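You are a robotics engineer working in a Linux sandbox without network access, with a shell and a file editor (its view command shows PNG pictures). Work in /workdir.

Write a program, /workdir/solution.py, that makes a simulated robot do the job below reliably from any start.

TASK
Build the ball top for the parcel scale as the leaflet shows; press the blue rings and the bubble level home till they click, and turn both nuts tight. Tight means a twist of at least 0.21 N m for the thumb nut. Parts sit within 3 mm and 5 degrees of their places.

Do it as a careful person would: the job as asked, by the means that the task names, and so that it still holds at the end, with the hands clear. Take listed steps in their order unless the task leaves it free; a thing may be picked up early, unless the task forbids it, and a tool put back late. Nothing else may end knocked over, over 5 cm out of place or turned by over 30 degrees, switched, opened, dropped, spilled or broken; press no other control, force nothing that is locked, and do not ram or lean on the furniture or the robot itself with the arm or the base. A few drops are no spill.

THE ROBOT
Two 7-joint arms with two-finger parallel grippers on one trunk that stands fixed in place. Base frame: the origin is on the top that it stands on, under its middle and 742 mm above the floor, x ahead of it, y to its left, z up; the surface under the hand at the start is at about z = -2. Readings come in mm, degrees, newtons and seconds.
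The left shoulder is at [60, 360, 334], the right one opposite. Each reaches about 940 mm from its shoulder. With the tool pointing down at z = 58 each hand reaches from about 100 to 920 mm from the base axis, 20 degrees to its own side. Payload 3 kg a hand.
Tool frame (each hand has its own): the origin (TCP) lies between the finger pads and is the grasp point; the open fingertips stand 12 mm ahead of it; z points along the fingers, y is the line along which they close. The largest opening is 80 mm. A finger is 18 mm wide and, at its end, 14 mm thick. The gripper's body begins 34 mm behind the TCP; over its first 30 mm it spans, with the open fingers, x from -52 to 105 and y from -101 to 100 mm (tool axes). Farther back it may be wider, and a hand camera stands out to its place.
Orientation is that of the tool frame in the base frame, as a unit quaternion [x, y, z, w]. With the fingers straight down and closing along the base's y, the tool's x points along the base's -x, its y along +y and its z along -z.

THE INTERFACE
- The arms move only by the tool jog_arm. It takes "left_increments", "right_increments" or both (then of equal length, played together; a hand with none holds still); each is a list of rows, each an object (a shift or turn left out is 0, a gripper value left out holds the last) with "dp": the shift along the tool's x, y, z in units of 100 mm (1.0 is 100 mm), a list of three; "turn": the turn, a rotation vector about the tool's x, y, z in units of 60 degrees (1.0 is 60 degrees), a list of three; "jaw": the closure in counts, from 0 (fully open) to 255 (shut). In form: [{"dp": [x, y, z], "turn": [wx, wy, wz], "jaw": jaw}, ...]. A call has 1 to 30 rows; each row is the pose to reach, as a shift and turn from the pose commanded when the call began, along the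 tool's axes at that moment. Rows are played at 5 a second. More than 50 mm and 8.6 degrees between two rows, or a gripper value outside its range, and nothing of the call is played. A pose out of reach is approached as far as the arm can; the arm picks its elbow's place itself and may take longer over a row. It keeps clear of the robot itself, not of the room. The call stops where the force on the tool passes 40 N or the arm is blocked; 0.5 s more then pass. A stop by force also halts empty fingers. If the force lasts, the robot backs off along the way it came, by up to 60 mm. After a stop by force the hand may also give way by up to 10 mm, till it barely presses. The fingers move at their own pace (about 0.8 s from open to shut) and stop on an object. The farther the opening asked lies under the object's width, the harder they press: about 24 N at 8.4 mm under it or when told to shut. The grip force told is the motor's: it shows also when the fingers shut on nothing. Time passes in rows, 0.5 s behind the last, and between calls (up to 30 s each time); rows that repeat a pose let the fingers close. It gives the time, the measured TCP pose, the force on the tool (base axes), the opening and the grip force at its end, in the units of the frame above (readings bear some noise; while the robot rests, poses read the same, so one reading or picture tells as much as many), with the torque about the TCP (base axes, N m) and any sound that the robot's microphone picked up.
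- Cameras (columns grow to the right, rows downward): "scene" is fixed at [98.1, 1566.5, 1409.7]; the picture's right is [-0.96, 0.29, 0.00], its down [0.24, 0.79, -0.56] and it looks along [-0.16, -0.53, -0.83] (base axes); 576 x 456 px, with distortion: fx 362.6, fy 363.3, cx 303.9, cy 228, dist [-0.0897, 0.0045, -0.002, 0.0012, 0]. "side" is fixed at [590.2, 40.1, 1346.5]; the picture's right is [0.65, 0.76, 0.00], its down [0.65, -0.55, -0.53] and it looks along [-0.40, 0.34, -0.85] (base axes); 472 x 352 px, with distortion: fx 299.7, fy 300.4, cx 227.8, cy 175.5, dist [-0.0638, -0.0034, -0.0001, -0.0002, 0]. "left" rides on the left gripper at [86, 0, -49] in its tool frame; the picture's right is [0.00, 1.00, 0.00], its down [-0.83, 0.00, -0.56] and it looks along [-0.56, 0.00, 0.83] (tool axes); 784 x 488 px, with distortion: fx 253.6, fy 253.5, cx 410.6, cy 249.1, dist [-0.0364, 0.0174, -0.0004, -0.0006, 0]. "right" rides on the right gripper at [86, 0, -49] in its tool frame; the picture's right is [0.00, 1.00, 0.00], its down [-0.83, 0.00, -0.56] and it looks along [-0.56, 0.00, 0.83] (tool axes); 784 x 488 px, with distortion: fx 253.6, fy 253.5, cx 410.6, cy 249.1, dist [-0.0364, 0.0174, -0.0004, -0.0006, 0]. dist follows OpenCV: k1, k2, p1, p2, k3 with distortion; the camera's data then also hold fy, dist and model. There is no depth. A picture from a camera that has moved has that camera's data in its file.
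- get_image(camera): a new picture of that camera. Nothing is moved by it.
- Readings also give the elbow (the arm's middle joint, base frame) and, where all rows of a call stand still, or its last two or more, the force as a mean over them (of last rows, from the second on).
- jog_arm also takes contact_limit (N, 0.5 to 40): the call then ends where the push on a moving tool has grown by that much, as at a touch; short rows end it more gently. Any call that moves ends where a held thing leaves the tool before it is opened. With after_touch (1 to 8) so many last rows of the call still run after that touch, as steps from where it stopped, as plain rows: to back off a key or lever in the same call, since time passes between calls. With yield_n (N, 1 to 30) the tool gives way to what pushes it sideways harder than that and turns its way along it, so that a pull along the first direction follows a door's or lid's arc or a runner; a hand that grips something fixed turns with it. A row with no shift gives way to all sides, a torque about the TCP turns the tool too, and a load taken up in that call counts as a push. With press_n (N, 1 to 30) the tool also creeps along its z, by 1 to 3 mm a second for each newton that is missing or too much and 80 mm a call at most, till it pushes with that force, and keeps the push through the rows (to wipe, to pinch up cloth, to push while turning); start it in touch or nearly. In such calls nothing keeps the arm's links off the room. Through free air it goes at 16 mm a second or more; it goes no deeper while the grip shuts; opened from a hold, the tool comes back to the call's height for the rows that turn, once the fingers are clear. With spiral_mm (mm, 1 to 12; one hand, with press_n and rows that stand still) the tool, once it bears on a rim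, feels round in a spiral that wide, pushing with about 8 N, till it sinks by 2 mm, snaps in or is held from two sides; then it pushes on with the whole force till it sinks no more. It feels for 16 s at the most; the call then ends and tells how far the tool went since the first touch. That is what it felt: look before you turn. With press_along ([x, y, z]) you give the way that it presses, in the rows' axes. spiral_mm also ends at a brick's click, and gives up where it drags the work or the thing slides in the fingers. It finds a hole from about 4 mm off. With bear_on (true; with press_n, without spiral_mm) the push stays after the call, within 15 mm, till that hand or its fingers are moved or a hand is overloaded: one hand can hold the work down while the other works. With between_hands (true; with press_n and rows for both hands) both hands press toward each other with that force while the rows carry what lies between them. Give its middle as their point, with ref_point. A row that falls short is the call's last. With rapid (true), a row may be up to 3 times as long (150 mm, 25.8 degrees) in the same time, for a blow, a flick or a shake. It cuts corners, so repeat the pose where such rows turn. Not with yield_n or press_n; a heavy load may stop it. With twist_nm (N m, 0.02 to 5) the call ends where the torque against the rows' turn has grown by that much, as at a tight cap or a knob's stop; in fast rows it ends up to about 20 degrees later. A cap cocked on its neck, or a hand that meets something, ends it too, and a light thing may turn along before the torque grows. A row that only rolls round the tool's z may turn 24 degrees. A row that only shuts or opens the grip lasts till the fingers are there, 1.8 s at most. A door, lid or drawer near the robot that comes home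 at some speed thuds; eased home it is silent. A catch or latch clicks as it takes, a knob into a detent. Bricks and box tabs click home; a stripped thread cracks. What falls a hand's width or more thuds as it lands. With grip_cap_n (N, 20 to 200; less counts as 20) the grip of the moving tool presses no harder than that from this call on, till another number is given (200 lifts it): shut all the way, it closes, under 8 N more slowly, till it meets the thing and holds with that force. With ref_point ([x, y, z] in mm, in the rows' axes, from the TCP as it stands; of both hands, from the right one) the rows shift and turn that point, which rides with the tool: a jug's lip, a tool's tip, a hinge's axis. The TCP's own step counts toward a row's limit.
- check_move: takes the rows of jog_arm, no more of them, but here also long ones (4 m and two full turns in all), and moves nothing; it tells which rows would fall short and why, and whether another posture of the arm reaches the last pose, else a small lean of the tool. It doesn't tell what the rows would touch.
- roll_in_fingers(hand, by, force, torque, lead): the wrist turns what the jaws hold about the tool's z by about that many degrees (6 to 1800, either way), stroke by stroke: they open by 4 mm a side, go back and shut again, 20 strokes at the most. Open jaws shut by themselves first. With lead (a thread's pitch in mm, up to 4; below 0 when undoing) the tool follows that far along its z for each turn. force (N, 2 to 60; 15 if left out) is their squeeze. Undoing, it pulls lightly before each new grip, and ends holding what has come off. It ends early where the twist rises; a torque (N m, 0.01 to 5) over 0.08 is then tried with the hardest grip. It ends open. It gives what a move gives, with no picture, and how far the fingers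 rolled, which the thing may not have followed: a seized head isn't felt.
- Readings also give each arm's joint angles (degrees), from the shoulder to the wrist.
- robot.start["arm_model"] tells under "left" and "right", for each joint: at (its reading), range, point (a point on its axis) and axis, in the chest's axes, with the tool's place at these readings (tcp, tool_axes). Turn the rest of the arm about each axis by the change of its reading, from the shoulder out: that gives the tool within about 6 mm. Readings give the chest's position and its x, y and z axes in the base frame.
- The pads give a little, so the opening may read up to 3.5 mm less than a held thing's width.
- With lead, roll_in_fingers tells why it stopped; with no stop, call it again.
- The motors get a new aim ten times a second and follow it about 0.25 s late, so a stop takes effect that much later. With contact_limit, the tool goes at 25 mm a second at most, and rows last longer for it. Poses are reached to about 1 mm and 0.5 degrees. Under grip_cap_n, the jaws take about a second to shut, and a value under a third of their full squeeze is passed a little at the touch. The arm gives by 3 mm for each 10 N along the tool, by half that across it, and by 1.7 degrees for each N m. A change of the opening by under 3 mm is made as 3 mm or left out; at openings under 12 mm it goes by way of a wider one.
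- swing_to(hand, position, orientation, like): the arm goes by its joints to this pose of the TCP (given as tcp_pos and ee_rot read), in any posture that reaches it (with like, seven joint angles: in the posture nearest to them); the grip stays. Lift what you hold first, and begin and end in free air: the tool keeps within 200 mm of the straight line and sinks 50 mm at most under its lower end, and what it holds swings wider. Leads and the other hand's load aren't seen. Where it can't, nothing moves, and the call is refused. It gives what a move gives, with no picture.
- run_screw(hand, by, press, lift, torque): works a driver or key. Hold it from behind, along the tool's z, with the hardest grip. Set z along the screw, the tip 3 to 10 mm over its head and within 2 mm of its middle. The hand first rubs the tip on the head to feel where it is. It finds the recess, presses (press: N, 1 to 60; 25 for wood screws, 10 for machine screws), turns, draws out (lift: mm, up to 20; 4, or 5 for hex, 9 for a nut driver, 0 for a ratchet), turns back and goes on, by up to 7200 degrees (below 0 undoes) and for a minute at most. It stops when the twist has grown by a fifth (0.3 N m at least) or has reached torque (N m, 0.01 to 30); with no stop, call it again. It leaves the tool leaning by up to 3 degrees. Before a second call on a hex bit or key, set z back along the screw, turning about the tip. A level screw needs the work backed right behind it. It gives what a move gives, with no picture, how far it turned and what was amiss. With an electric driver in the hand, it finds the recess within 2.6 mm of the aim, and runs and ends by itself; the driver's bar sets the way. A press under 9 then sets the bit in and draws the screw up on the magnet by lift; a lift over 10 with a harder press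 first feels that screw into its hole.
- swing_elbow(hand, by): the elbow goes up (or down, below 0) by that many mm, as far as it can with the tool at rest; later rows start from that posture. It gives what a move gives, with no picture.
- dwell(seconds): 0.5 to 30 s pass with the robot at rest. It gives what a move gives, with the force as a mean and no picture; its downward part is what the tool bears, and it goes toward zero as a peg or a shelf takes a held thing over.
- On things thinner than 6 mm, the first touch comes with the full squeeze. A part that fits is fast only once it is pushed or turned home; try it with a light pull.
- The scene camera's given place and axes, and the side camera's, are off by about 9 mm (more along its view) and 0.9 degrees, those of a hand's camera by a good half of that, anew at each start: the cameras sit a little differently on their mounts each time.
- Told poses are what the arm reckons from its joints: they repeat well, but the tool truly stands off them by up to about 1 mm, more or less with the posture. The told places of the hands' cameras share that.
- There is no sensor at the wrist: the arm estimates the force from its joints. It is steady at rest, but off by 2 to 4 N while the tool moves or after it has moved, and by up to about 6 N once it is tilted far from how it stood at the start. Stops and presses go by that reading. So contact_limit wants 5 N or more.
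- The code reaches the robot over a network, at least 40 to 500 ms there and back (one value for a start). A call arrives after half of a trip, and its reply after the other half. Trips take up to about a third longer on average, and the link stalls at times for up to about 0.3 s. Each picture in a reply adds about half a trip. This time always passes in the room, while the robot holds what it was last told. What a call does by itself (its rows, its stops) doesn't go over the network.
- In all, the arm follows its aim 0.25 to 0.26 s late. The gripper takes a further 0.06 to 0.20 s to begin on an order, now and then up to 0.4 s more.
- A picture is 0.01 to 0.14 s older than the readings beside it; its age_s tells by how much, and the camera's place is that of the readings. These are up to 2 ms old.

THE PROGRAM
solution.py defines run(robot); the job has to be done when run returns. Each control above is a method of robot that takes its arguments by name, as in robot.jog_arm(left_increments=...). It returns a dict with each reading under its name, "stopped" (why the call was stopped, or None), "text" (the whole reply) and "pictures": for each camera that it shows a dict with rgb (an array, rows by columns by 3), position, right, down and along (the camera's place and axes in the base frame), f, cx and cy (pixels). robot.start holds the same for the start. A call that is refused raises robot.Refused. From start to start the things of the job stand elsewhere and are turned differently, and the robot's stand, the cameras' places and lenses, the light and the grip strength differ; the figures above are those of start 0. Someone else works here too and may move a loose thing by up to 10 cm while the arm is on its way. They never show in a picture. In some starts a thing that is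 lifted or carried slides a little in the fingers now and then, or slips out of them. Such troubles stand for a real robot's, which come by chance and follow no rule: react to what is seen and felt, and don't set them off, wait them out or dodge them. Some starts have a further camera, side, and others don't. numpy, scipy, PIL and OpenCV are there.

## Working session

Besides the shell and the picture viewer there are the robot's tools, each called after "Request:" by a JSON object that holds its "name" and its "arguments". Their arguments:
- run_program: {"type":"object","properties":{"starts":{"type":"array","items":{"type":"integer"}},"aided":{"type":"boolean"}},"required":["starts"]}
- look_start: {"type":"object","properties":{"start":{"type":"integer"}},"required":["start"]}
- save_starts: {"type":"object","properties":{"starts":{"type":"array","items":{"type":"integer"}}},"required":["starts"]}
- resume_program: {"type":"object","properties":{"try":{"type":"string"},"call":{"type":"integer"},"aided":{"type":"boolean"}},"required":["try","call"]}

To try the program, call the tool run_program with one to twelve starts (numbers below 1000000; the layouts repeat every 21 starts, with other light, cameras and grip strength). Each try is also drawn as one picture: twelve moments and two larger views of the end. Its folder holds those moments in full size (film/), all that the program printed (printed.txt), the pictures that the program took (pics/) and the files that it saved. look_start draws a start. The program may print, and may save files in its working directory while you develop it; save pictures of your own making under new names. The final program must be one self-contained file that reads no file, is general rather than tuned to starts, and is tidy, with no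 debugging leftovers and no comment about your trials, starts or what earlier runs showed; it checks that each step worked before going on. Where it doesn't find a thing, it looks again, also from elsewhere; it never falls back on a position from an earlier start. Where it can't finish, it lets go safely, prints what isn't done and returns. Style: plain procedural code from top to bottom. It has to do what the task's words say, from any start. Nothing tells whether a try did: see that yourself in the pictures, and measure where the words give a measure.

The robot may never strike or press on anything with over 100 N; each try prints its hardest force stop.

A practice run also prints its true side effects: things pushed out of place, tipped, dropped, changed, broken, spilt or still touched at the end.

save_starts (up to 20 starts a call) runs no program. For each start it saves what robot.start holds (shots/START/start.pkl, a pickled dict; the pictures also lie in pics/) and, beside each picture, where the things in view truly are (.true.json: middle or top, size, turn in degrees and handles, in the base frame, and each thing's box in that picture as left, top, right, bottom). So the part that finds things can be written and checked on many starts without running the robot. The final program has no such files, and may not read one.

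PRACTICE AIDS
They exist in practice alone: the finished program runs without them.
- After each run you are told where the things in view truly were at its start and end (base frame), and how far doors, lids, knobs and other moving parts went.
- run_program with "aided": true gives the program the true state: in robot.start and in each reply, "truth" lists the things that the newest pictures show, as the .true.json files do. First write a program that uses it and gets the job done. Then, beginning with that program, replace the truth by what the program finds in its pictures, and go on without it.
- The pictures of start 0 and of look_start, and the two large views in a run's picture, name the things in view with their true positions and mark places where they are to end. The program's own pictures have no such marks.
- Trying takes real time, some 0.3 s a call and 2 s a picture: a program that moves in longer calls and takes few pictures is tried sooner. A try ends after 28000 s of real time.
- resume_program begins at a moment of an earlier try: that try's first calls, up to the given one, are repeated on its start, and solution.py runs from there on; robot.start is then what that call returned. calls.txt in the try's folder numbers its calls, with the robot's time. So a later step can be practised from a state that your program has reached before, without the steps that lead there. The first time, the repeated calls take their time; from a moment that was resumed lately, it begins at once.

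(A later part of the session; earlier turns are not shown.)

```bash
cd /workdir && sed -n 520,1030p final.py
```

```text
    (aimed, aimed_axes), (told, told_axes) = w.aim[hand], pose_of(w, hand)
    return move(w, hand, place + aimed - told, aimed_axes @ told_axes.T @ axes, **options)


def set_opening(w, hand, opening):
    play(w, hand, [{"jaw": jaw_counts(opening)}])
    return w.reading[hand + "_opening"]


def swing_leg(w, hand, joints, splits=3):
    """Swings straight to a posture, in shorter legs if the robot refuses; tells whether the tool got there."""
    origins, frames = link_frames(hand, joints)
    try:
        w.reading = w.robot.swing_to(hand=hand, position=origins[0, 6].tolist(), like=joints.tolist(),
                                     orientation=Rotation.from_matrix(frames[0, 6]).as_quat().tolist())
    except w.robot.Refused:
        halves = (joints_of(w, hand) + joints) / 2, joints
        return splits > 0 and all(swing_leg(w, hand, stop, splits - 1) for stop in halves)
    w.aim[hand] = pose_of(w, hand) if w.reading["stopped"] else (origins[0, 6], frames[0, 6])
    return not w.reading["stopped"]


def short_legs(w, hand, way, outline):
    """Cuts the legs of a way that pass near tall things into short ones, from which the arm can't stray far."""
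    stops = []
    for start, end in zip([joints_of(w, hand), *way], way):
        origins, frames = link_frames(hand, np.linspace(start, end, 20))
        points = origins[:, 6:] + outline @ frames[:, 6].transpose(0, 2, 1)
        near = (w.arm_map[1][cells(points)] > np.maximum(points[..., 2] - w.bench, 200)).any()
        stops.extend(np.linspace(start, end, 2 + near * int(np.abs(end - start).max() / 30))[1:])
    return stops


def swing(w, hand, goal):
    """Swings the arm, with whatever it holds, to a posture; tells whether it got there."""
    for attempt in range(4):
        outline = np.vstack([hand_outline(w.reading[hand + "_opening"]), w.load[hand]])
        way = find_way(w, hand, goal, outline, detour=attempt > 1)
        if way is None:
            break
        way = short_legs(w, hand, way, outline)
        for stop, joints in enumerate(way, 1):
            if not swing_leg(w, hand, joints):
                break
            if stop == len(way):
                return True
            planned, taken = link_frames(hand, [joints, joints_of(w, hand)])[0]
            if np.abs(planned - taken).max() > 60:
                break
        if w.reading["stopped"]:
            break
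    w.dead_ends[hand].append(goal)
    return False


def park(w, hand):
    posture = rest_posture(w, hand)
    return np.abs(joints_of(w, hand) - posture).max() < 15 or swing(w, hand, posture)


def look_at(w, hand, spot, height, yaw, slant=12.0):
    """Takes a picture of a spot on the bench from that height, facing about along yaw; None if out of reach."""
    options = [(yaw + a, s) for a in (0, 20, -20, 45, -45, 80, -80, 125, -125, 180) for s in (slant, 0, 22, 36)]
    axes = np.array([tool_axes(y, CAMERA_SLANT - 8 - s) for y, s in options])
    sight = np.array([turn([0, 0, y]) @ [np.tan(np.radians(s)), 0, -1] for y, s in options])
    places = np.array([spot[0], spot[1], w.bench]) - height * sight - axes @ CAMERA_IN_TOOL
    usable = np.flatnonzero(hand_room(w, places, axes, np.vstack([hand_outline(80), w.load[hand]])) >= 4)
    if not len(usable):
        return None
    index, joints = find_postures(w, hand, places[usable], axes[usable], seeds=6)
    cost = rate_postures(w, hand, joints)[1]
    cost += (np.abs(np.array(options) - [yaw, slant]) @ [1 / 30, 1 / 12])[usable[index]]
    for k in np.argsort(cost)[:min(4, np.isfinite(cost).sum())]:
        if swing(w, hand, joints[k]):
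            return take_picture(w, hand)
    return None


# ---------------------------------------------------------------- cameras

def take_picture(w, hand):
    return make_view(w, hand, w.robot.get_image(camera=hand)["pictures"][hand])


def told_camera(picture):
    axes = np.array([picture["right"], picture["down"], picture["along"]]).T
    return np.array(picture["position"], float), Rotation.from_matrix(axes).as_matrix()


def told_bracket(w, hand):
    """The camera's place and axes in the tool frame, as the robot tells them."""
    (place, axes), (tcp, tool) = told_camera(w.reading["pictures"][hand]), pose_of(w, hand)
    return (place - tcp) @ tool, tool.T @ axes


def make_view(w, hand, picture):
    """An undistorted, colour-balanced picture with its camera's data."""
    (place, axes), (offset, slant) = told_camera(picture), w.bracket[hand]
    lens = np.array([[picture["f"], 0, picture["cx"]], [0, picture.get("fy", picture["f"]), picture["cy"]], [0, 0, 1]])
    view = SimpleNamespace(hand=hand, tool=(place - axes @ slant.T @ offset, axes @ slant.T), bracket=(offset, slant),
                           mount=w.mount[hand], lens=lens, joints=joints_of(w, hand),
                           opening=w.reading[hand + "_opening"])
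    rgb = np.asarray(picture["rgb"])[..., :3].astype(np.float32)
    source = cv2.initUndistortRectifyMap(lens, np.array(picture.get("dist", np.zeros(5)), float), None, lens,
                                         rgb.shape[1::-1], cv2.CV_32FC2)[0]
    rgb = sample(cv2.GaussianBlur(rgb, (0, 0), 0.7), source, cv2.INTER_CUBIC)
    inside = sample(np.ones(rgb.shape[:2]), source, cv2.INTER_NEAREST)
    view.inside = cv2.erode(np.uint8(inside), np.ones((7, 7)), borderValue=0)
    mask_robot(view)
    view.clear = clear_sight(w, view, w.tall, 50)
    seen = rgb[::4, ::4][view.clear[::4, ::4] >= min(view.clear.mean() > 0.05, 1)] + 1
    bright = seen[seen.sum(1) >= np.median(seen.sum(1))]
    cast = np.median(bright / bright.mean(1, keepdims=True), 0)
    view.rgb = np.float16(np.maximum(rgb, 0) * np.float32(135 / np.median(bright) / cast))
    return view


def coarse_rays(view):
    """The directions in which every fourth pixel looks."""
    rows, columns = np.indices(view.inside.shape)[:, 2::4, 2::4]
    return unit(np.stack([columns, rows, 0 * rows + 1], -1) @ (camera_pose(view)[1] @ np.linalg.inv(view.lens)).T)


def without(mask, hidden):
    return mask * (cv2.resize(hidden.astype(np.float32), mask.shape[::-1]) == 0)


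def mask_robot(view):
    """Marks the pixels that the fingers, the palm and the arm cover."""
    slack, view.uncovered = 1.5 if view.mount.any() else 7.0, view.inside.copy()
    blocks = [[(17 + slack, y, z) for y in (-110, 110) for z in (-33 + slack, -50)]]
    for side in (1, -1):
        for section in ([(1, 14, 12), (1, 15, -11)], [(6, 15, -9), (10, 29, -34)]):
            blocks.append([(x, side * (view.opening / 2 + y), z + slack) for x in (-10, 10)
                           for inner, outer, z in section for y in (inner - slack, outer + slack)])
    for block in blocks:
        corners = project(view, view.tool[0] + np.array(block) @ view.tool[1].T)
        cv2.fillConvexPoly(view.uncovered, cv2.convexHull(np.rint(corners).astype(np.int32)), 0)
    spheres = arm_spheres(view.hand, *link_frames(view.hand, view.joints))[0] - camera_pose(view)[0]
    grazing = np.sqrt(np.maximum((spheres ** 2).sum(1) - (SPHERES[:, 4] + 8) ** 2, 0))
    view.uncovered = without(view.uncovered, (coarse_rays(view) @ spheres.T > grazing)[..., :FIRST_WRIST_SPHERE].any(2))


def clear_sight(w, view, heights, lowest):
    """The pixels whose sight reaches down to a height without meeting the things of a height map."""
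    eye, rays = camera_pose(view)[0], coarse_rays(view)
    run, hidden = rays[..., :2] / np.maximum(-rays[..., 2:], 0.05), rays[..., 2] > -0.1
    for height in np.arange(lowest, min(eye[2] - w.bench, heights.max()), 10):
        hidden |= heights[cells(eye[:2] + run * (eye[2] - w.bench - height))] > height
    return without(view.uncovered, hidden)


def camera_pose(view, mount=None):
    """The camera's true place and axes: the told ones, corrected by the mount's shift and its turn about the TCP."""
    mount = view.mount if mount is None else mount
    axes = view.tool[1] @ turn(mount[3:])
    return view.tool[0] + view.tool[1] @ mount[:3] + axes @ view.bracket[0], axes @ view.bracket[1]


def project(view, points, mount=None):
    place, axes = camera_pose(view, mount)
    rays = (points - place) @ axes @ view.lens.T
    return rays[..., :2] / np.maximum(rays[..., 2:], 1e-3)


def sample(image, pixels, interpolation=cv2.INTER_LINEAR):
    """The image's values at a two-dimensional array of pixels; 0 outside."""
    return cv2.remap(np.float32(image), np.float32(pixels), None, interpolation)


def warp(image, matrix, size):
    return cv2.warpPerspective(np.float32(image), matrix, size, flags=cv2.WARP_INVERSE_MAP | cv2.INTER_LINEAR)


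def make_chart(middle, reach, step):
    """A square grid over the bench; rows run along x and columns along y."""
    ticks = np.arange(-round(reach / step), round(reach / step) + 1) * step
    return SimpleNamespace(points=middle[:2] + np.stack(np.meshgrid(ticks, ticks, indexing="ij"), -1), step=step)


def flatten(view, chart, z, image=None):
    """The picture, or an image made from it, laid flat on a chart at height z, and how well it shows each cell."""
    place, axes = camera_pose(view)
    corner = np.append(chart.points[0, 0], z) - place
    matrix = view.lens @ axes.T @ np.array([[0, chart.step, 0], [chart.step, 0, 0], corner]).T
    layers = view.rgb if image is None else image, view.clear
    rgb, clear = (warp(layer, matrix, chart.points.shape[:2]) for layer in layers)
    ticks = np.arange(len(rgb)) * chart.step
    square = (corner[0] + ticks)[:, None] ** 2 + (corner[1] + ticks) ** 2 + corner[2] ** 2
    return rgb, (cv2.erode(clear, np.ones((3, 3))) > 0.99) * ((300 * corner[2] / square) ** 2).astype(np.float32)


def edge_field(rgb, faintest):
    """Edges as complex numbers: the size is up to 1, the angle is twice that of the edge's normal."""
    slope = cv2.Sobel(rgb, -1, 0, 1, scale=1 / 8) + 1j * cv2.Sobel(rgb, -1, 1, 0, scale=1 / 8)
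    field = (slope * slope).sum(-1) / 3
    return field / (np.abs(field) + faintest ** 2)


def as_planes(numbers):
    return np.stack([numbers.real, numbers.imag], -1).astype(np.float32)


def blend(views, chart, z, faintest=2.5):
    """The mean colour and mean edges of several pictures; only what lies at height z comes out sharp."""
    colour = edges = 0
    total = 1e-6
    for view in views:
        rgb, weight = flatten(view, chart, z)
        colour, total = colour + rgb * weight[..., None], total + weight
        edges = edges + edge_field(rgb, faintest) * weight
    return colour / total[..., None], edges / total, total


def circle_score(edges, chart, radius):
    """For each cell, how much of a circle round it runs along edges, up to 1."""
    offsets = make_chart(np.zeros(2), radius + 2 * chart.step, chart.step).points @ [1, 1j]
    band = np.exp(-((np.abs(offsets) - radius) / (0.8 * chart.step)) ** 2)
    kernel = band / band.sum() * np.exp(2j * np.angle(offsets))
    return cv2.filter2D(edges.real.copy(), -1, kernel.real) + cv2.filter2D(edges.imag.copy(), -1, kernel.imag)


def band_mean(values, chart, inner, outer):
    """For each cell, the mean of the values between two radii round it."""
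    distance = np.linalg.norm(make_chart(np.zeros(2), outer + chart.step, chart.step).points, axis=2)
    band = ((distance >= inner) & (distance <= outer)).astype(np.float32)
    return cv2.filter2D(values.astype(np.float32), -1, band / band.sum())


def peaks(score, chart, apart, count):
    """The best maxima of a score that lie well apart, as places and values."""
    score, points, places, values = score.copy(), chart.points[:len(score), :len(score)], [], []
    for _ in range(count):
        best = np.unravel_index(score.argmax(), score.shape)
        window = tuple(slice(max(k - int(apart / chart.step), 0), k + int(apart / chart.step) + 1) for k in best)
        places.append(points[window][score[window] >= score[best] - 0.03].mean(0))
        values.append(score[best])
        score[window] = -1
    return np.array(places), np.array(values)


def circle(middle, radius, count=40):
    """Points on a level circle, each with its tangent."""
    angle = np.arange(count) * 2 * np.pi / count
    cos, sin = np.cos(angle), np.sin(angle)
    return np.stack([middle + radius * np.c_[cos, sin, 0 * cos], np.c_[-sin, cos, 0 * cos]], 1)


def line(start, end, count):
    """Points on a straight edge, each with its tangent."""
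    points = np.linspace(start, end, 2 * count + 1)[1::2]
    return np.stack([points, np.broadcast_to(unit(np.subtract(end, start)), points.shape)], 1)


def rectangle(half, z, counts):
    corners = np.c_[np.multiply(half, [(1, 1), (-1, 1), (-1, -1), (1, -1)]), np.full(4, z)]
    return np.vstack([line(corners[i - 1], corners[i], counts[1 - i % 2]) for i in range(4)])


def facing(contour, eye):
    """How squarely the upright wall at each point of a level contour faces the eye; below 0 it faces away."""
    return (unit(eye - contour[:, 0]) * np.cross(contour[:, 1], UP)).sum(1)


def pose_axes(pose):
    """The axes of a thing's pose (x, y, z, yaw, tilt)."""
    return turn([0, 0, pose[3]]) @ turn([0, pose[4], 0])


def placed(contour, pose):
    return contour @ pose_axes(pose).T + [pose[:3], np.zeros(3)]


def eye_of(view, pose):
    """Where the camera is in a thing's own frame."""
    return (camera_pose(view)[0] - pose[:3]) @ pose_axes(pose)


def find_edges(view, contour, reach):
    """For each point of a contour, the nearest clear edge across it: its pixel, its normal and a weight."""
    pixels = project(view, contour[:, 0])
    along = unit(project(view, contour[:, 0] + 0.1 * contour[:, 1]) - pixels)
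    across, steps = along[:, ::-1] * [-1, 1], np.arange(-reach - 1, reach + 1.1, 0.5)
    probes = pixels[:, None] + steps[:, None] * across[:, None]
    rgb = np.float32(view.rgb)
    profile = sum(sample(rgb, probes + k * along[:, None], cv2.INTER_CUBIC) for k in (-1, 0, 1)) / 3
    slope = np.sqrt(((profile[:, 2:] - profile[:, :-2]) ** 2).mean(2))
    before, here, after, steps = slope[:, :-2], slope[:, 1:-1], slope[:, 2:], steps[2:-2]
    best = np.argmax(here * np.exp(-0.5 * (steps / reach) ** 2) * (here >= before) * (here >= after), 1)
    before, here, after = (a[np.arange(len(best)), best] for a in (before, here, after))
    offset = steps[best] + 0.25 * np.clip((before - after) / (before - 2 * here + after - 1e-6), -1, 1)
    seen = sample(view.clear, probes).min(1) > 0.99
    weight = seen * (here >= np.maximum(before, after)) * np.clip((here - 1.2) / 4, 0, 1)
    return SimpleNamespace(pixels=pixels + offset[:, None] * across, across=across, weight=weight, seen=seen,
                           offset=offset, reach=reach)


def misfit(view, points, edges, mount=None):
    """How far the points lie off their edges, in pixels, with the far ones played down."""
    off, scale = ((project(view, points, mount) - edges.pixels) * edges.across).sum(1), max(edges.reach / 6, 0.4)
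    return edges.weight * scale * np.sign(off) * np.sqrt(np.log1p((off / scale) ** 2))


def fit_pose(views, contour_of, pose, spread, reaches, calibrate=False):
    """Fits a thing's pose, known to about spread, to the edges in pictures; with calibrate, their mount's turn too.

    Gives the pose and the share of the thing's contour that then lies on edges.
    """
    mount, start = views[0].mount, np.concatenate([pose, np.zeros(3 * calibrate)])
    guess = np.concatenate([pose, mount[3:]])[:len(start)]
    spread = np.concatenate([spread, [MOUNT_TURN] * 3])[:len(start)]

    def errors(x):
        tried = np.concatenate([mount[:3], x[5:]]) if calibrate else None
        return np.concatenate([misfit(view, placed(contour, x)[:, 0], found, tried)
                               for view, contour, found in zip(views, contours, edges)] + [2 * (x - start) / spread])

    for reach in reaches:
        contours = [contour_of(eye_of(view, guess)) for view in views]
        edges = [find_edges(view, placed(contour, guess), reach) for view, contour in zip(views, contours)]
        guess = least_squares(errors, guess, max_nfev=20).x
        if calibrate:
            mount[3:] = guess[5:]
    edges = [find_edges(view, placed(contour, guess), 2) for view, contour in zip(views, contours)]
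    met = sum(((found.weight > 0.1) & (np.abs(found.offset) < 1)).sum() for found in edges)
    return guess[:5], met / max(sum(found.seen.sum() for found in edges), 0.2 * len(contours[0]))


def best_shift(views, contour_of, pose, shifts, spread):
    """The pose, of those shifted so, whose contour runs best along the pictures' edges, and how well it does."""
    score = -0.05 * np.log1p(((shifts / spread) ** 2).sum(1))
    for view in views:
        points, tangents = placed(contour_of(eye_of(view, pose)), pose).transpose(1, 0, 2)
        along = unit(project(view, points + 0.1 * tangents) - project(view, points)) @ [1j, 1]
        edges = as_planes(edge_field(np.float32(view.rgb), 3.0) * view.clear)
        met = [(sample(edges, project(view, points + batch[:, None])) * as_planes(-along ** 2)).sum(2).mean(1)
               for batch in np.array_split(shifts, len(shifts) // 3000 + 1)]
        score += np.concatenate(met) / len(views)
    return np.concatenate([pose[:3] + shifts[score.argmax()], pose[3:]]), score.max()


def shift_grid(*reaches, step=0.5):
    return np.stack(np.meshgrid(*(np.arange(-r, r + step / 2, step) for r in reaches)), -1).reshape(-1, 3)


def measure_mount(views):
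    """Finds the camera's shift on its mount from the dark blocks of the wide open fingers."""
    blocks = np.vstack([line(*np.multiply(edge, (1, side, 1)), 7) for edge in BLOCK_EDGES for side in (1, -1)])
    rgb = np.median([view.rgb for view in views[::len(views) // 12 + 1]], 0)
    steady = SimpleNamespace(**{**vars(views[0]), "tool": (np.zeros(3), np.eye(3)), "clear": views[0].inside})
    steady.rgb, shifts = np.clip(rgb, 45, 80), shift_grid(12, 12, 22, step=1) @ steady.bracket[1].T
    pose = best_shift([steady], lambda eye: blocks, np.zeros(5), shifts, 20)[0]
    steady.rgb = rgb
    steady.mount[:3] -= fit_pose([steady], lambda eye: blocks, pose, (9, 9, 9, 0.01, 0.01), (4, 2, 2))[0][:3]
    for view in views:
        mask_robot(view)


# ---------------------------------------------------------------- the platter

def on_platter(w, spot, height=PLATTER_TOP):
    """The place of a spot of the platter, at a height over the bench."""
    return w.platter[:3] + pose_axes(w.platter) @ [spot[0], spot[1], height - PLATTER_TOP]


def seat_pose(w, kind, spot):
    return np.array([*on_platter(w, spot, KINDS[kind].seat), w.platter[3], 0])


def platter_footprint(w, points, margin):
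    return (np.abs((points - w.platter[:2]) @ pose_axes(w.platter)[:2, :2]) < PLATTER_HALF + margin).all(-1)


def platter_contour(w, eye):
    """The edges of the platter and of what is built into it that show from the eye, in its own frame.

    An edge of its top is left out where the side below it shows as a mere sliver.
    """
    top, foot = (rectangle(PLATTER_HALF, z, (40, 40)) for z in (0, -PLATTER_TOP))
    pieces = [top[np.abs(facing(top, eye) - 0.1) > 0.1], foot[facing(foot, eye) > 0.1][::3]]
    for spot in set(CUP_HOLES + [LEVEL_HOLE]) - {part.spot for part in w.built}:
        pieces.append(circle((*spot, 0), LEVEL_HOLE_RADIUS if spot == LEVEL_HOLE else CUP_HOLE_RADIUS, 30))
    uppermost = {part.spot: part.kind for part in w.built if part.kind != "ball"}
    things = [(kind, np.array([*spot, KINDS[kind].seat - PLATTER_TOP, 0, 0])) for spot, kind in uppermost.items()]
    for kind, pose in things:
        own = part_contour(kind, eye - pose[:3])
        free = np.hypot(*own[:, 0, :2].T) > 12 if kind == "ring" else own[:, 0, 2] + pose[2] > -1
        pieces.append(placed(own[free], pose))
    contour = np.vstack(pieces)
    for kind, pose in things:
        rise = pose[2] + KINDS[kind].height * np.array([[1], [0.7], [0.4]]) - contour[:, 0, 2]
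        passes = contour[:, 0] + (eye - contour[:, 0]) * (rise / (eye[2] - contour[:, 0, 2]))[..., None]
        contour = contour[~(footprint(kind, pose, passes[..., :2]) & (rise > 2)).any(0)]
    return contour


def fit_platter(w, views, pose, spread, calibrate=False):
    return fit_pose(views, lambda eye: platter_contour(w, eye), pose, spread, (10, 6, 3, 2), calibrate)


def spot_platter(w, view, least_share=0.75, height_spread=20):
    """Looks all over a picture for the platter's edges and holes; gives its pose or None."""
    chart, height = make_chart(camera_pose(view)[0], 600, 3.0), w.bench + PLATTER_TOP
    contour = platter_contour(w, 900 * UP)
    edges, found = cv2.GaussianBlur(as_planes(blend([view], chart, height)[1]), (0, 0), 1), []
    for yaw in range(0, 360, 3):
        points, tangents = (placed(contour, (0, 0, 0, yaw, 0)) @ [1, 1j, 0]).T
        pattern = np.zeros((101, 101), complex)
        np.add.at(pattern, tuple(np.rint(as_planes(points) / chart.step + 50).astype(int).T), -tangents ** 2)
        (place,), (score,) = peaks(cv2.matchTemplate(edges, as_planes(pattern), cv2.TM_CCORR), chart, 9, 1)
        found.append((score, *(place + 50 * chart.step), height, yaw, 0))
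    fits = [fit_platter(w, [view], np.array(pose), (20, 20, height_spread, 20, 0.001))
            for _, *pose in sorted(found)[-10:]]
    pose, share = max(fits, key=lambda fit: fit[1])
    return pose if share > least_share and abs(pose[2] - height) < 1.5 * height_spread else None


# ---------------------------------------------------------------- the room

def stereo_points(w, first, second):
    """Points on the edges in the room that two pictures agree on."""
    eye, other_eye = camera_pose(first)[0], camera_pose(second)[0]
    base, right, span = np.linalg.norm(other_eye - eye), unit(other_eye - eye), 160
    down = unit(np.cross(right, UP))
    lens = np.array([[250, 0, 500 + span], [0, 250, 500], [0, 0, 1]])
    to_rays = np.array([right, down, np.cross(right, down)]).T @ np.linalg.inv(lens)
    least = 250 * base / (eye[2] - w.bench + 40)
    pair = []
    for view, slide in ((first, 0), (second, least)):
        matrix = view.lens @ camera_pose(view)[1].T @ to_rays @ [[1, 0, -slide], [0, 1, 0], [0, 0, 1]]
        layers = np.dstack([view.rgb, cv2.erode(view.uncovered, np.ones((5, 5)))])
        pair.append(warp(layers, matrix, (1000 + span, 1000)))
    left, top, width, height = cv2.boundingRect(np.uint8(pair[0][:, span:, 3] > 0.99))
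    one, two = (image[top:top + height, left:left + span + width] for image in pair)
    matcher = cv2.StereoSGBM_create(0, span, 3, P1=216, P2=1300, disp12MaxDiff=1, preFilterCap=63, uniquenessRatio=12,
                                    speckleWindowSize=40, speckleRange=1, mode=cv2.STEREO_SGBM_MODE_HH4)
    strips = zip(*(np.array_split(np.uint8(np.minimum(image[..., :3], 255)), 4) for image in (one, two)))
    slides = np.vstack([matcher.compute(*strip) for strip in strips]) / 16
    rows, columns = np.indices(slides.shape)
    two = sample(two, np.stack([columns - slides, rows], -1))
    good = (slides > 0) & (one[..., 3] * two[..., 3] > 0.99) & (cv2.blur(np.abs(one - two).sum(2), (3, 3)) < 30)
    across, along = (np.abs(cv2.Sobel(one, -1, *order, scale=1 / 8)).max(2) for order in ((1, 0), (0, 1)))
    slope = np.hypot(across, along)
    good &= (across > 3) & (across > 0.4 * slope) & (slope > 0.8 * cv2.dilate(slope, np.ones((5, 5))))
    rays = np.c_[columns[good] + left, rows[good] + top, np.ones(good.sum())] @ to_rays.T
    return eye + rays * (250 * base / (least + slides[good]))[:, None]


def count_votes(clouds):
    """For each point of the clouds, how many of them have a point in the same small cube."""
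    keys = [np.floor(cloud / 6 + 1000).astype(np.int64) @ [1, 2000, 4000000] for cloud in clouds]
    cubes, counts = np.unique(np.concatenate([np.unique(key) for key in keys]), return_counts=True)
    return counts[np.searchsorted(cubes, np.concatenate(keys))]


def find_boards(w, points):
    """A height map of the large leaning boards among the points, each as a clean plane."""
    boards, spots, points = np.zeros(MAP_SHAPE, np.float32), map_points(), points - w.bench * UP
    points = points[points[:, 2] > 60]
    taken = np.zeros(MAP_SHAPE, np.uint8)
    taken[cells(points)] = 1
    labels, stats = cv2.connectedComponentsWithStats(grow(1 - grow(1 - grow(taken, 15), 30), 24))[1:3]
    for label in 1 + np.flatnonzero(stats[1:, cv2.CC_STAT_AREA] * CELL ** 2 > 10000):
        own = points[labels[cells(points)] == label]
        flat, weight = np.c_[own[:, :2], np.ones(len(own))], np.ones(len(own))
        for scale in (30, 15, 8, 5, 5):
            plane = np.linalg.lstsq(flat * weight[:, None], own[:, 2] * weight, rcond=None)[0]
            weight = 1 / (1 + ((flat @ plane - own[:, 2]) / scale) ** 2)
        if np.mean(weight > 0.3) > 0.6:
            own, foot, height = own[weight > 0.3], unit([-plane[1], plane[0]]), spots @ plane[:2] + plane[2]
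            ends, top = np.percentile(own[:, :2] @ foot, [0.3, 99.7]), np.percentile(own[:, 2], 99.95)
            inset = np.minimum(spots @ foot - ends[0], ends[1] - spots @ foot)
            within = (inset > 0) & (height > -4) & (height < top + 80 * (inset > 50))
            boards[within] = np.maximum(boards, np.clip(height, 4, top + 5))[within]
    return boards


def find_wall(w, views, points):
    """The wall's normal and distance: the edge where it meets the bench, or else the line behind all points.

    The top of the shadow at the wall's foot may show as a clearer edge, five cells behind the true one.
    """
    chart = make_chart(w.platter, 750, CELL)
    edges = blend(views, chart, w.bench, faintest=2.0)[1]
    taken = np.zeros(MAP_SHAPE, np.float32)
    taken[cells(points)] = 1
    things = map_points()[(taken > 0) & (cv2.blur(taken, (5, 5)) > 0.2)] - w.platter[:2]
    lines = []
    for angle in np.radians(w.ahead + np.arange(-15, 15.1, 0.25)):
        normal = np.array([np.cos(angle), np.sin(angle)])
        hindmost = np.sort(things @ normal)[-15:][0]
        band = np.rint(((chart.points - w.platter[:2]) @ normal - hindmost) / CELL).astype(int) + 9
        near = (band >= 0) & (band < 50)
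        length = np.bincount(band[near], np.maximum((edges[near] * np.exp(-2j * angle)).real - 0.2, 0), 50) * CELL
        best = 5 + length[5:].argmax()
        if length[best] > 60:
            true = best - 5 * (length[best - 5] > length[best] / 3)
            lines.append((length[best], hindmost + (true - 9) * CELL, normal))
        else:
            lines.append((-hindmost, hindmost, normal))
    _, depth, normal = max(lines, key=lambda found: found[0])
    return normal, depth + normal @ w.platter[:2]


def map_room(w, views):
    """Makes a height map of all that stands on the bench, and of the wall behind it."""
    eyes = [camera_pose(view)[0] for view in views]
    clouds = [stereo_points(w, views[i], views[j]) for i in range(len(views)) for j in range(i)
              if 50 < np.linalg.norm(eyes[i] - eyes[j]) < 130 + 0.22 * eyes[i][2] and abs(eyes[i][2] - eyes[j][2]) < 80]
    clouds = [c[(c[:, 2] > w.bench - 8) & (np.linalg.norm(c[:, :2] - w.platter[:2], axis=1) < 900)] for c in clouds]
    points, votes = np.vstack(clouds), count_votes(clouds)
```

```bash
cd /workdir && sed -n 1030,1500p final.py
```

```text
    points, votes = np.vstack(clouds), count_votes(clouds)
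    w.tall = find_boards(w, points[votes >= 2])
    points = points[votes >= np.where(points[:, 2] > w.bench + 40, 4, 3)]
    for hand in SIDE:
        points = points[np.linalg.norm((points - shoulder(hand))[:, :2], axis=1) > 75 + 0.4 * points[:, 2]]
    w.room = np.zeros(MAP_SHAPE, np.float32)
    np.maximum.at(w.room, cells(points), points[:, 2] - w.bench)
    w.room = np.where(grow(w.tall, 9) > 0, w.tall, w.room)
    for view in views:
        view.clear = clear_sight(w, view, w.tall, 50)
    w.wall = find_wall(w, views, points)
    w.room[map_points() @ w.wall[0] > w.wall[1]] = WALL_HEIGHT


def find_platter(w):
    """Looks over the bench from close to each shoulder till the platter shows; gives that picture."""
    for hand in SIDE:
        park(w, OTHER[hand])
        for height, distance, slant in ((HIGH_SURVEY, 400, 12), (470, 520, 22), (470, 300, 0)):
            for bearing in np.array([0, -40, 40]) * SIDE[hand]:
                spot = shoulder(hand) + turn([0, 0, bearing]) @ [distance, 0, 0]
                view = look_at(w, hand, spot, height, bearing, slant)
                w.platter = view and spot_platter(w, view)
                if w.platter is not None:
                    return view
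    return None


def look_round(w, hand, spots, height):
    views = []
    for x, y, yaw, slant in spots:
        spot = w.platter[:3] + turn([0, 0, w.ahead]) @ [x, y, 0]
        if np.linalg.norm(spot - shoulder(hand)) > 130:
            views.append(look_at(w, hand, spot, height, w.ahead + yaw, slant))
    return [view for view in views if view]


def look_closely(w):
    """Pictures of all the bench round the platter, and into the gaps beside the leaflet."""
    views = look_round(w, w.main, LOW_SPOTS, LOW_SURVEY)
    for side in (-1, 1):
        views += look_round(w, w.main, np.array(GAP_SPOTS) * [1, side, side, 1], LOW_SURVEY + 70)
    return views


def measure_room(w, views):
    measure_mount(views)
    w.platter = fit_platter(w, views, w.platter, (20, 20, 20, 20, 0.001), calibrate=True)[0]
    w.bench = w.platter[2] - PLATTER_TOP
    map_room(w, views)


def survey(w):
    """Finds the platter, the bench's height, the camera's mount and what is in the way; gives the closer pictures."""
    set_obstacles(w, np.full(MAP_SHAPE, TALLEST_THING))
    for hand in SIDE:
        measure_mount([make_view(w, hand, w.reading["pictures"][hand])])
    for hand in SIDE:
        shift_by(w, hand, max(TALLEST_THING + 50 - w.aim[hand][0][2], 0) * UP)
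        park(w, hand)
    first = find_platter(w)
    if not first:
        raise Unfinished("the platter wasn't found")
    w.main, askew = first.hand, 45 + 15 * SIDE[first.hand]
    w.ahead = (w.platter[3] + askew) % 90 - askew
    behind = (map_points() - w.platter[:2]) @ turn([0, 0, w.ahead])[:2, 0] > 270
    set_obstacles(w, np.where(behind, WALL_HEIGHT, TALLEST_THING))
    high = [first] + look_round(w, w.main, HIGH_SPOTS, HIGH_SURVEY)
    measure_room(w, high)
    set_obstacles(w, np.maximum(grow(w.room, 15) + 15, 120))
    low = look_closely(w)
    measure_room(w, high + low)
    return low


# ---------------------------------------------------------------- finding the parts

def ramp(values, none, full):
    return np.clip((values - none) / (full - none), 0, 1)


def glint_score(views, chart, z):
    """How steadily a small bright glint shows at height z; a ball has one from every side."""
    score, total = 0, 0.05
    for view in views:
        size = 2 * int(2600 / (camera_pose(view)[0][2] - z)) + 3
        grey = np.float32(view.rgb).min(2)
        glint = cv2.morphologyEx(grey, cv2.MORPH_TOPHAT, np.ones((size, size)))
        glint, weight = flatten(view, chart, z, ramp(glint, 15, 50) * ramp(grey, 120, 170))
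        near = cv2.dilate(glint, cv2.getStructuringElement(cv2.MORPH_ELLIPSE, (5, 5)))
        body = band_mean(flatten(view, chart, z, grey)[0], chart, 5, 9)
        alone = ramp(band_mean(glint, chart, 8, 14), 0.35, 0.1) * ramp(body, 175, 150) * ramp(body, 55, 80)
        score, total = score + weight * near * alone, total + weight
    return cv2.GaussianBlur(score / total, (0, 0), 1.2)


def part_score(kind, views, chart, base):
    """For each cell, from 0 to 1, how much it looks as if a round part stood there on that base height."""
    if kind == "ball":
        return np.max([glint_score(views, chart, base + z) for z in (19, 25)], 0)
    if kind in LYING or kind in STRAYS:
        return 1
    colour, edges, _ = blend(views, chart, base + KINDS[kind].height)
    grey = colour.mean(2) + 8
    red, green, blue = np.moveaxis(colour, 2, 0) / grey
    plain = ramp(np.ptp(colour, axis=2) / grey, 0.4, 0.2)
    if kind.endswith("ring"):
        tint = ramp(blue - red, 0.15, 0.4)
        shape = np.minimum(circle_score(edges, chart, 11.3), circle_score(edges, chart, 20))
        return shape * band_mean(tint, chart, 13, 18) * ramp(band_mean(tint, chart, 0, 5), 1.0, 0.7)
    if kind == "nut":
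        face = band_mean(grey, chart, 5, 11)
        dark = ramp(face / band_mean(grey, chart, 18, 23), 1.0, 0.8) * ramp(face, 120, 95)
        even = ramp(band_mean(np.abs(edges), chart, 6.5, 11), 0.58, 0.36)
        holed = ramp(band_mean(grey, chart, 0, 3) / face, 1.15, 1.0)
        return circle_score(edges, chart, 14.3) * dark * even * holed * band_mean(plain, chart, 0, 12)
    if kind == "upturned nut":
        return band_mean(ramp(green - blue, 0.2, 0.4), chart, 4.5, 8) * band_mean(plain, chart, 10.5, 13.5)
    if kind == "level":
        tint = ramp(green - blue, 0.1, 0.25) * ramp(green - red, -0.05, 0.02)
        return band_mean(tint, chart, 2, 6) * (1 - band_mean(tint, chart, 11, 16))
    collar = np.minimum(circle_score(edges, chart, 13), circle_score(edges, chart, 16.5))
    flange = circle_score(blend(views, chart, base + 23)[1], chart, 19)
    metal = ramp(band_mean(grey, chart, 13.5, 16) / band_mean(grey, chart, 22, 26), 0.7, 0.9)
    return (collar + np.minimum(collar, flange)) / 1.5 * metal * band_mean(plain, chart, 0, 17) ** 3


def bar_poses(views, chart, base):
    """The poses of the long orange patches of about the bar's size."""
    colour = blend(views, chart, base + 20)[0]
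    red, green, blue = np.moveaxis(colour, 2, 0) / (colour.mean(2) + 8)
    orange = cv2.morphologyEx(np.uint8((red - blue > 0.6) & (green - blue > 0.15)), cv2.MORPH_CLOSE, np.ones((5, 5)))
    for outline in cv2.findContours(orange.T.copy(), cv2.RETR_EXTERNAL, cv2.CHAIN_APPROX_NONE)[0]:
        middle, sides, yaw = cv2.minAreaRect(outline)
        if abs(max(sides) * chart.step - 2 * BAR_HALF) < 45 and 10 < min(sides) * chart.step < 60:
            middle = chart.points[0, 0] + np.array(middle) * chart.step
            yield np.array([*middle, base, yaw + 90 * (sides[0] < sides[1]), 0])


def lying_contour(kind, eye):
    """The rims and flanks that show of a round part on its side; gloss and shade add streaks along it."""
    pose, stack = LYING[kind]
    eye = (eye - pose[:3]) @ pose_axes(pose)
    pieces = [circle((0, 0, z), radius, int(8 + 2 * radius)) for radius, *ends in stack for z in set(ends)]
    for radius, bottom, top in stack:
        graze = np.degrees(np.arccos(radius / max(np.hypot(*eye[:2]), radius)))
        angles = [-graze, graze] + STREAKS[kind]
        for flank in turn(np.outer(heading(eye) + np.array(angles), UP))[..., 0] * radius:
            pieces.append(line(flank + bottom * UP, flank + top * UP, int(top - bottom) // 2))
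    contour = np.vstack(pieces)
    steps = np.arange(1, 30)[:, None]
    x, y, z = (contour[:, :1] + unit(eye - contour[:, :1]) * steps).T
    hidden = [(np.hypot(x, y) < radius - 0.1) & (z > bottom - steps / 8) & (z < top + steps / 8)
              for radius, bottom, top in stack]
    return placed(contour[~np.any(hidden, (0, 1))], pose)


def part_contour(kind, eye):
    """The edges of a part that show from the eye, in the part's own frame."""
    if kind in LYING:
        return lying_contour(kind, eye)
    if KINDS[kind].length:
        top, foot = (rectangle((BAR_HALF, KINDS[kind].radius), z, (30, 12)) for z in (KINDS[kind].height, 0))
        return np.vstack([top[np.abs(facing(top, eye) - 0.1) > 0.1], foot[facing(foot, eye) > 0.05]]
                         + [circle((x, 0, 26), 3.5, 16) for x in (-BAR_HOLE, BAR_HOLE) if kind == "bar"])
    if kind == "ball":
        sight = unit(eye - 12.5 * UP)
        across = unit(np.cross(sight, [1, 0, 0]))
        return circle((0, 0, 0), 12.55) @ np.array([across, np.cross(sight, across), sight]) + [12.5 * UP, 0 * UP]
    rims = [(circle((0, 0, z), radius, int(8 + 2 * radius)), half) for radius, z, half in KINDS[kind].rims]
    return np.vstack([rim[half * facing(rim, eye) >= 0.25 * (half > 0)] for rim, half in rims])


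def fit_part(kind, views, pose, spread, reaches):
    return fit_pose(views, lambda eye: part_contour(kind, eye), pose, spread, reaches)


def likeliest_shift(kind, views, pose, shifts, spread):
    return best_shift(views, lambda eye: part_contour(kind, eye), pose, shifts, spread)


def footprint(kind, pose, points, margin=0.0):
    """Which of the points on the bench a part covers."""
    local = np.abs((points - pose[:2]) @ turn([0, 0, pose[3]])[:2, :2])
    if KINDS[kind].length:
        return (local < [KINDS[kind].length / 2 + margin, KINDS[kind].radius + margin]).all(-1)
    return np.hypot(local[..., 0], local[..., 1]) < KINDS[kind].radius + margin


def ball_rise(views, pose):
    """How far a ball lies over its supposed base, from where the lines of sight through its glint meet."""
    chart, normal, pull = make_chart(pose, 10, 0.5), 0.01 * np.eye(3), np.zeros(3)
    for view in views:
        rgb, weight = flatten(view, chart, pose[2] + GLINT_HEIGHT)
        grey = rgb.min(2).ravel()
        glint = np.average(chart.points.reshape(-1, 2), 0, np.maximum(2 * grey - grey.max() - np.median(grey), 1e-9))
        sight = unit(camera_pose(view)[0] - pose[:3])
        across = weight.min() * (np.eye(3) - np.outer(sight, sight))
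        normal, pull = normal + across, pull + across[:, :2] @ (glint - pose[:2])
    return np.clip(np.linalg.solve(normal, pull)[2], 0, 9)


def sight_of(view, pose):
    """How well a picture shows a place; about 1 from 300 mm above it."""
    return flatten(view, make_chart(pose, 20, 2.5), pose[2], view.clear)[1].mean()


def greenness(views, point):
    """How much greener than blue a point looks in the picture where it does so most."""
    return max(sample(view.rgb, project(view, point[None, None]))[0, 0] @ [0, 1, -1] for view in views)


def measure_part(kind, views, pose, score):
    """A part with its pose, from the pictures that show it best, and scored anew by how well its contour fits."""
    if kind in STRAYS:
        return SimpleNamespace(kind=kind, pose=pose, score=0.3 + 0.43 * score)
    sights = np.array([sight_of(view, pose) for view in views])
    near = [views[k] for k in np.argsort(-sights)[:8 if kind == "ball" else 5] if sights[k] >= sights.max() / 8]
    if kind == "ball":
        pose = likeliest_shift(kind, near, pose + [0, 0, ball_rise(near, pose), 0, 0], shift_grid(6, 6, 0), 5)[0]
    elif kind == "bar":
        shifts = (shift_grid(16, 10, 16, step=2) + 16 * UP) @ pose_axes(pose).T
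        tried = [(shape, *likeliest_shift(shape, near, pose + [0, 0, 0, 0, tilt], shifts, 20))
                 for shape in ("bar", "fallen bar") for tilt in range(-18, 19, 6)]
        fits = [(shape, fit_part(shape, near, guess, (4, 4, 4, 6, 6), (4, 3, 2, 2))[0])
                for shape, guess, _ in sorted(tried, key=lambda found: -found[2])[:6]]
        kind, pose = max(fits, key=lambda found: likeliest_shift(found[0], near, found[1], np.zeros((1, 3)), 1)[1])
    elif kind in LYING:
        shifts = shift_grid(KINDS[kind].radius + 1, KINDS[kind].radius + 1, 0, step=1)
        tried = [likeliest_shift(kind, near, pose + [0, 0, 0, yaw, 0], shifts, 60) for yaw in range(0, 360, 12)]
        pose = fit_part(kind, near, max(tried, key=lambda found: found[1])[0], (2, 2, 1, 10, 0.01), (2, 2))[0]
    else:
        pose = fit_part(kind, near, pose, (4, 4, 1, 6, 0.01), (3, 2, 2))[0]
    fit = likeliest_shift(kind, near[:5], pose, shift_grid(1, 1, 0), 5)[1]
    if kind == "fallen level":
        foot, top = placed(placed(line((0, 0, -10), (0, 0, 30), 2), LYING[kind][0]), pose)[:, 0]
        if greenness(near, foot) > greenness(near, top):
            pose = np.array([*(foot + top - pose[:3])[:2], pose[2], pose[3] + 180, 0])
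    score = FIT_GAINS[kind] * fit if kind in FIT_GAINS else 0.35 * score + 0.9 * fit
    return SimpleNamespace(kind=kind, pose=pose, score=score)


def spot_parts(w, kind, views, chart, base, likely, count):
    """The likeliest parts of a kind on the likely cells of a chart; after a drop they may lie another way up."""
    if kind == "bar":
        rough = [(pose, 1) for pose in bar_poses(views, chart, base)]
    else:
        score = part_score(kind, views, chart, base) * likely
        places, scores = peaks(score, chart, 1.4 * KINDS[kind].radius, count + 4)
        rough = [(np.array([*place, base, 0, 0]), score) for place, score in zip(places, scores)]
    shapes = [kind, LOOKALIKES[kind]] if kind in LOOKALIKES and kind.split()[-1] in w.dropped else [kind]
    found = [max((measure_part(shape, views, pose, score) for shape in shapes),
                 key=lambda part: part.score + 0.07 * (part.kind == kind))
             for pose, score in rough if score > LEAST_SCORE]
    found = [part for part in found if part.score > (LEAST_FALLEN_SCORE if kind in TUMBLED else LEAST_SCORE)]
    return sorted(found, key=lambda part: -part.score)[:count]


def masked(w, views, heights, lowest):
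    return [SimpleNamespace(**{**vars(view), "clear": view.clear * clear_sight(w, view, heights, lowest)})
            for view in views]


def texture(w, views, chart, base):
    """For each cell just over the bench or the platter, past all known parts: its shade, its edges and if it shows."""
    sums, total = 0, 1e-6
    for view in masked(w, views, grow(work_heights(w, w.parts), 3), base + 1):
        rgb, weight = flatten(view, chart, w.bench + base + 10)
        sums, total = sums + weight * [rgb.min(2), np.abs(edge_field(rgb, 4))], total + weight
    return *(sums / total), total > 0.08


def note_backdrop(w, views, base):
    """Keeps the darkest and lightest shade and the edges that each cell has with no part on it."""
    shade, edges, seen = texture(w, views, make_chart(w.platter, 170 if base else 720, 1.25), base)
    near, wide = np.ones((3, 3)), np.ones((31, 31))
    edges = np.where(seen, cv2.dilate(edges, near), cv2.dilate(cv2.erode(edges, np.ones((2, 2))), wide))
    shades = cv2.erode(np.where(seen, shade, 0), near), cv2.dilate(np.where(seen, shade, 255), near)
    w.backdrops[base] = w.platter, np.dstack([*shades, edges.clip(0.08)]).astype(np.float16)


def novelty(w, views, chart, base):
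    """For each cell of the bench or the platter, from 0 to 1, how much it looks as if something new lay there."""
    (platter, backdrop), (shade, edges, seen) = w.backdrops[base], texture(w, views, chart, base)
    now = w.platter if base else platter
    offsets = (chart.points - now[:2]) @ turn([0, 0, now[3] - platter[3]])[:2, :2]
    darkest, lightest, known = np.moveaxis(sample(backdrop, offsets[..., ::-1] / 1.25 + len(backdrop) // 2), 2, 0)
    fresh = np.maximum(ramp(edges - 1.3 * known, 0, 0.5), ramp(np.maximum(darkest - shade, shade - lightest), 45, 70))
    clutter = np.maximum(w.room - 11, grow(w.room * (w.room < 100) * (grow(w.tall, 15) == 0), 9))
    fresh *= seen & (known > 0) & (clutter[cells(chart.points)] < 14)
    fresh = cv2.morphologyEx(fresh, cv2.MORPH_OPEN, np.ones((3, 3)))
    return cv2.morphologyEx(fresh, cv2.MORPH_CLOSE, np.ones((13, 13)))


def misses(w, part):
    """How often picking up has failed at a part's place."""
    return sum(np.linalg.norm(place - part.pose[:3]) < 8 for place in w.misses)


def missing(w, kind):
    """How many parts of a kind are neither built in nor surely located."""
    sure = [part for part in w.parts if misses(w, part) < 2]
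    return max(len(KINDS[kind].spots) - sum(part.kind.endswith(kind) for part in sure + w.built), 0)


def off_kit(w, points):
    """How far each point lies outside the rectangle of the bench on which this job's things were laid out."""
    sides = np.array([w.wall[0], w.wall[0][::-1] * [-1, 1]])
    sides = np.vstack([sides, -sides]).T
    return (points @ sides - (w.kit @ sides).max(0)).max(-1)


def free_cells(w, points):
    """Which points on the bench or the platter have none of the known parts on them."""
    taken = [footprint(part.kind, part.pose, points, 4) for part in w.parts]
    taken += [footprint(part.kind, seat_pose(w, part.kind, part.spot), points, 12 * (part.kind == "nut"))
              for part in w.built]
    return ~np.any(taken, 0)


def likely_cells(w, kind, views, chart, base):
    """For each cell of the bench or the platter, from 0 to 1, how well a part of that shape may lie there."""
    likely = free_cells(w, chart.points) & (w.room[cells(chart.points)] < 70)
    likely &= platter_footprint(w, chart.points, -6) if base else ~platter_footprint(w, chart.points, 8)
    for x, y, z, radius in FIXED_SPHERES[FIXED_SPHERES[:, 2] < 50]:
        likely &= np.linalg.norm(chart.points - [x, y], axis=2) > max(radius + 14, 64)
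    if not w.backdrops or kind in UPRIGHT and not base:
        return likely
    fresh = band_mean(novelty(w, views, chart, base), chart, 0, KINDS[kind].radius)
    return likely * (fresh * (off_kit(w, chart.points) < 150) if kind in STRAYS else ramp(fresh, 0.1, 0.7))


def admit(w, part):
    if missing(w, part.kind.split()[-1]) and all(np.linalg.norm(p.pose[:3] - part.pose[:3]) > 15 for p in w.parts):
        w.parts.append(part)


def list_parts(w, views, middle, reach):
    """Renews the list of the loose parts round a place: on the bench, and else fallen over or onto the platter.

    Faint finds, and parts that weren't seen again, only fill the gaps that are left after all the clear ones.
    """
    chart, earlier, faint = make_chart(middle, reach + 25, 1.25), w.parts, []
    w.parts = [part for part in earlier
               if np.abs(part.pose[:2] - middle[:2]).max() > reach - KINDS[part.kind].length / 2
               or misses(w, part) > 1 or sum(sight_of(view, part.pose) for view in views) < 1]
    beside = masked(w, views, work_heights(w, []), 24) if w.dropped else views
    for shapes in (UPRIGHT, TUMBLED if w.dropped else (), [kind for kind in STRAYS if kind.split()[-1] in w.dropped]):
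        for base, kind in product((0, PLATTER_TOP), shapes):
            count = missing(w, kind.split()[-1])
            if not count:
                continue
            likely = likely_cells(w, kind, views, chart, base) * (np.abs(chart.points - middle[:2]).max(2) < reach)
            for part in spot_parts(w, kind, views if base else beside, chart, w.bench + base, likely, count):
                known = any(old.kind == part.kind and np.abs(old.pose - part.pose)[:2].max() < 8 for old in earlier)
                if part.score > CLEAR_SCORE or kind not in STRAYS and (known or kind == "bar" or not w.dropped):
                    admit(w, part)
                elif kind not in STRAYS or reach == WHOLE_BENCH:
                    faint.append((part.score - (kind in STRAYS), part))
    faint += [(CLEAR_SCORE - 0.14 * misses(w, part), part) for part in earlier if part.kind in UPRIGHT]
    for _, part in sorted(faint, key=lambda find: -find[0]):
        admit(w, part)


def work_heights(w, loose):
    """A height map of the platter with all that is built in, and of some loose parts."""
    points = map_points()
    heights = PLATTER_TOP * platter_footprint(w, points, 1)
    for stud in STUDS:
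        heights[np.linalg.norm(points - on_platter(w, stud)[:2], axis=2) < 5] = STUD_TOP
    for part in w.built:
        part.pose = seat_pose(w, part.kind, part.spot)
    for part in loose + w.built:
        covered = footprint(part.kind, part.pose, points, 1)
        heights[covered] = np.maximum(heights[covered], part.pose[2] - w.bench + KINDS[part.kind].height)
    return heights


def note_obstacles(w, but=()):
    """Renews the height map from the room, the robot's body, the platter and all the parts but some."""
    loose = [part for part in w.parts if all(part is not other for other in but)]
    heights, points = np.maximum(w.room, work_heights(w, loose)).clip(2.5), map_points()
    for x, y, length, width, rounding, top in BODY_BLOCKS:
        heights[np.linalg.norm((np.abs(points - [x, y]) - [length, width]).clip(0), axis=2) < rounding] = top - w.bench
    set_obstacles(w, heights)


# ---------------------------------------------------------------- picking up

def make_hold(kind, hand, pose, tool):
    """How a part at that pose lies in a hand at that pose."""
    place, axes = tool
    return SimpleNamespace(kind=kind, hand=hand, offset=(pose[:3] - place) @ axes, axes=axes.T @ pose_axes(pose),
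                           width=KINDS[kind].width)


def held_pose(hold, tool):
    along = (tool[1] @ hold.axes)[:, 0]
    return np.array([*(tool[0] + tool[1] @ hold.offset), heading(along), -np.degrees(np.arcsin(along[2]))])


def tool_for(hold, base, yaw):
    """The tool's pose that has the held part upright with its base at that place."""
    axes = turn([0, 0, yaw]) @ hold.axes.T
    return base - axes @ hold.offset, axes


def tip_depth(axes):
    """How far the fingers' lowest corner lies under the TCP."""
    return FINGERTIP * abs(axes[2, 2]) + 9 * abs(axes[2, 0])


def base_height(w, hold):
    return held_pose(hold, pose_of(w, hold.hand))[2] - w.bench


def part_outline(kind):
    """Points round a part, in its own frame."""
    middles, radius = np.arange(-100, 101, 10) if kind.endswith("bar") else [0], KINDS[kind].radius + 2
    return np.vstack([circle((x, 0, z), radius, 8)[:, 0] for x in middles for z in (0, KINDS[kind].height)])


def note_load(w, hold):
    w.load[hold.hand] = hold.offset + part_outline(hold.kind) @ hold.axes.T


def release_height(hold):
    """How low the part's base is taken: to its seat, but a ball only till the fingertips are near the cup's rim."""
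    place, axes = tool_for(hold, np.zeros(3), 0)
    return KINDS["ball"].entry + 1.8 - place[2] + tip_depth(axes) if hold.kind == "ball" else KINDS[hold.kind].seat


def plan_setting(w, hold, spot):
    """From which side to bring a held part to its spot, or None."""
    yaws = np.arange(0, 360, 180 if hold.kind == "bar" else 10)
    base = on_platter(w, spot, release_height(hold))
    places, axes = map(np.array, zip(*(tool_for(hold, base, w.platter[3] + yaw) for yaw in yaws)))
    off_middle = np.linalg.norm((places + axes @ CAMERA_IN_TOOL - w.platter[:3])[:, :2], axis=1)
    plan = best_pose(w, hold.hand, places, axes, (off_middle / 150) ** 2, KINDS[hold.kind].width + 9,
                     KINDS[hold.kind].entry + HOVER - release_height(hold), unwound=hold.kind == "nut")
    if plan:
        plan.yaw, plan.hold = yaws[plan.index], hold
    return plan


def plain_grasps(kind, pitch):
    """Grasps as rows of the TCP's x, y and z from the part's base, the hand's roll and its yaw.

    A lying part is taken with the wrist toward its top.
    """
    yaws = [180 * (pitch < 0)] if kind in LYING else range(0, 360, 180 if KINDS[kind].length else 10)
    height = KINDS[kind].grip - FINGERTIP + tip_depth(tool_axes(0, pitch))
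    return np.array([(slide, 0, height, 0, yaw) for slide in KINDS[kind].slides for yaw in yaws])


def roomiest_grasps(w, part, pitch, opening):
    """Varies each plain grasp bit by bit to gain room; gives the grasps, their tool poses and what the changes cost.

    It costs most when the part's top lies so far ahead that only the ends of the pads hold it.
    """
    kind, plain = KINDS[part.kind], plain_grasps(part.kind, pitch)[:, None]
    most = np.array((4, opening / 2 - kind.radius - 3) + ((6, 12, 0) if kind.length else (3, 5, 8)))
    most[2] += kind.radius / 2 * (part.kind in STRAYS)
    limits = np.array([-most * [1, 1, 0.8 * (part.kind == "nut" and pitch != 0), 1, 1], most])
    limits[int(pitch > 0), 0] += np.clip(pitch / 6, -5.5, 5.5)
    grasps, count = plain[:, 0], 500 // len(plain)
    for _ in range(10):
        changes = w.random.standard_cauchy((len(plain), count, 5)) / 3 * (w.random.random((len(plain), count, 5)) < 0.4)
        changes[:, 0] = 0
        changes = np.clip(grasps[:, None] - plain + changes * most, *limits)
        grasps = (plain + changes).reshape(-1, 5)
```

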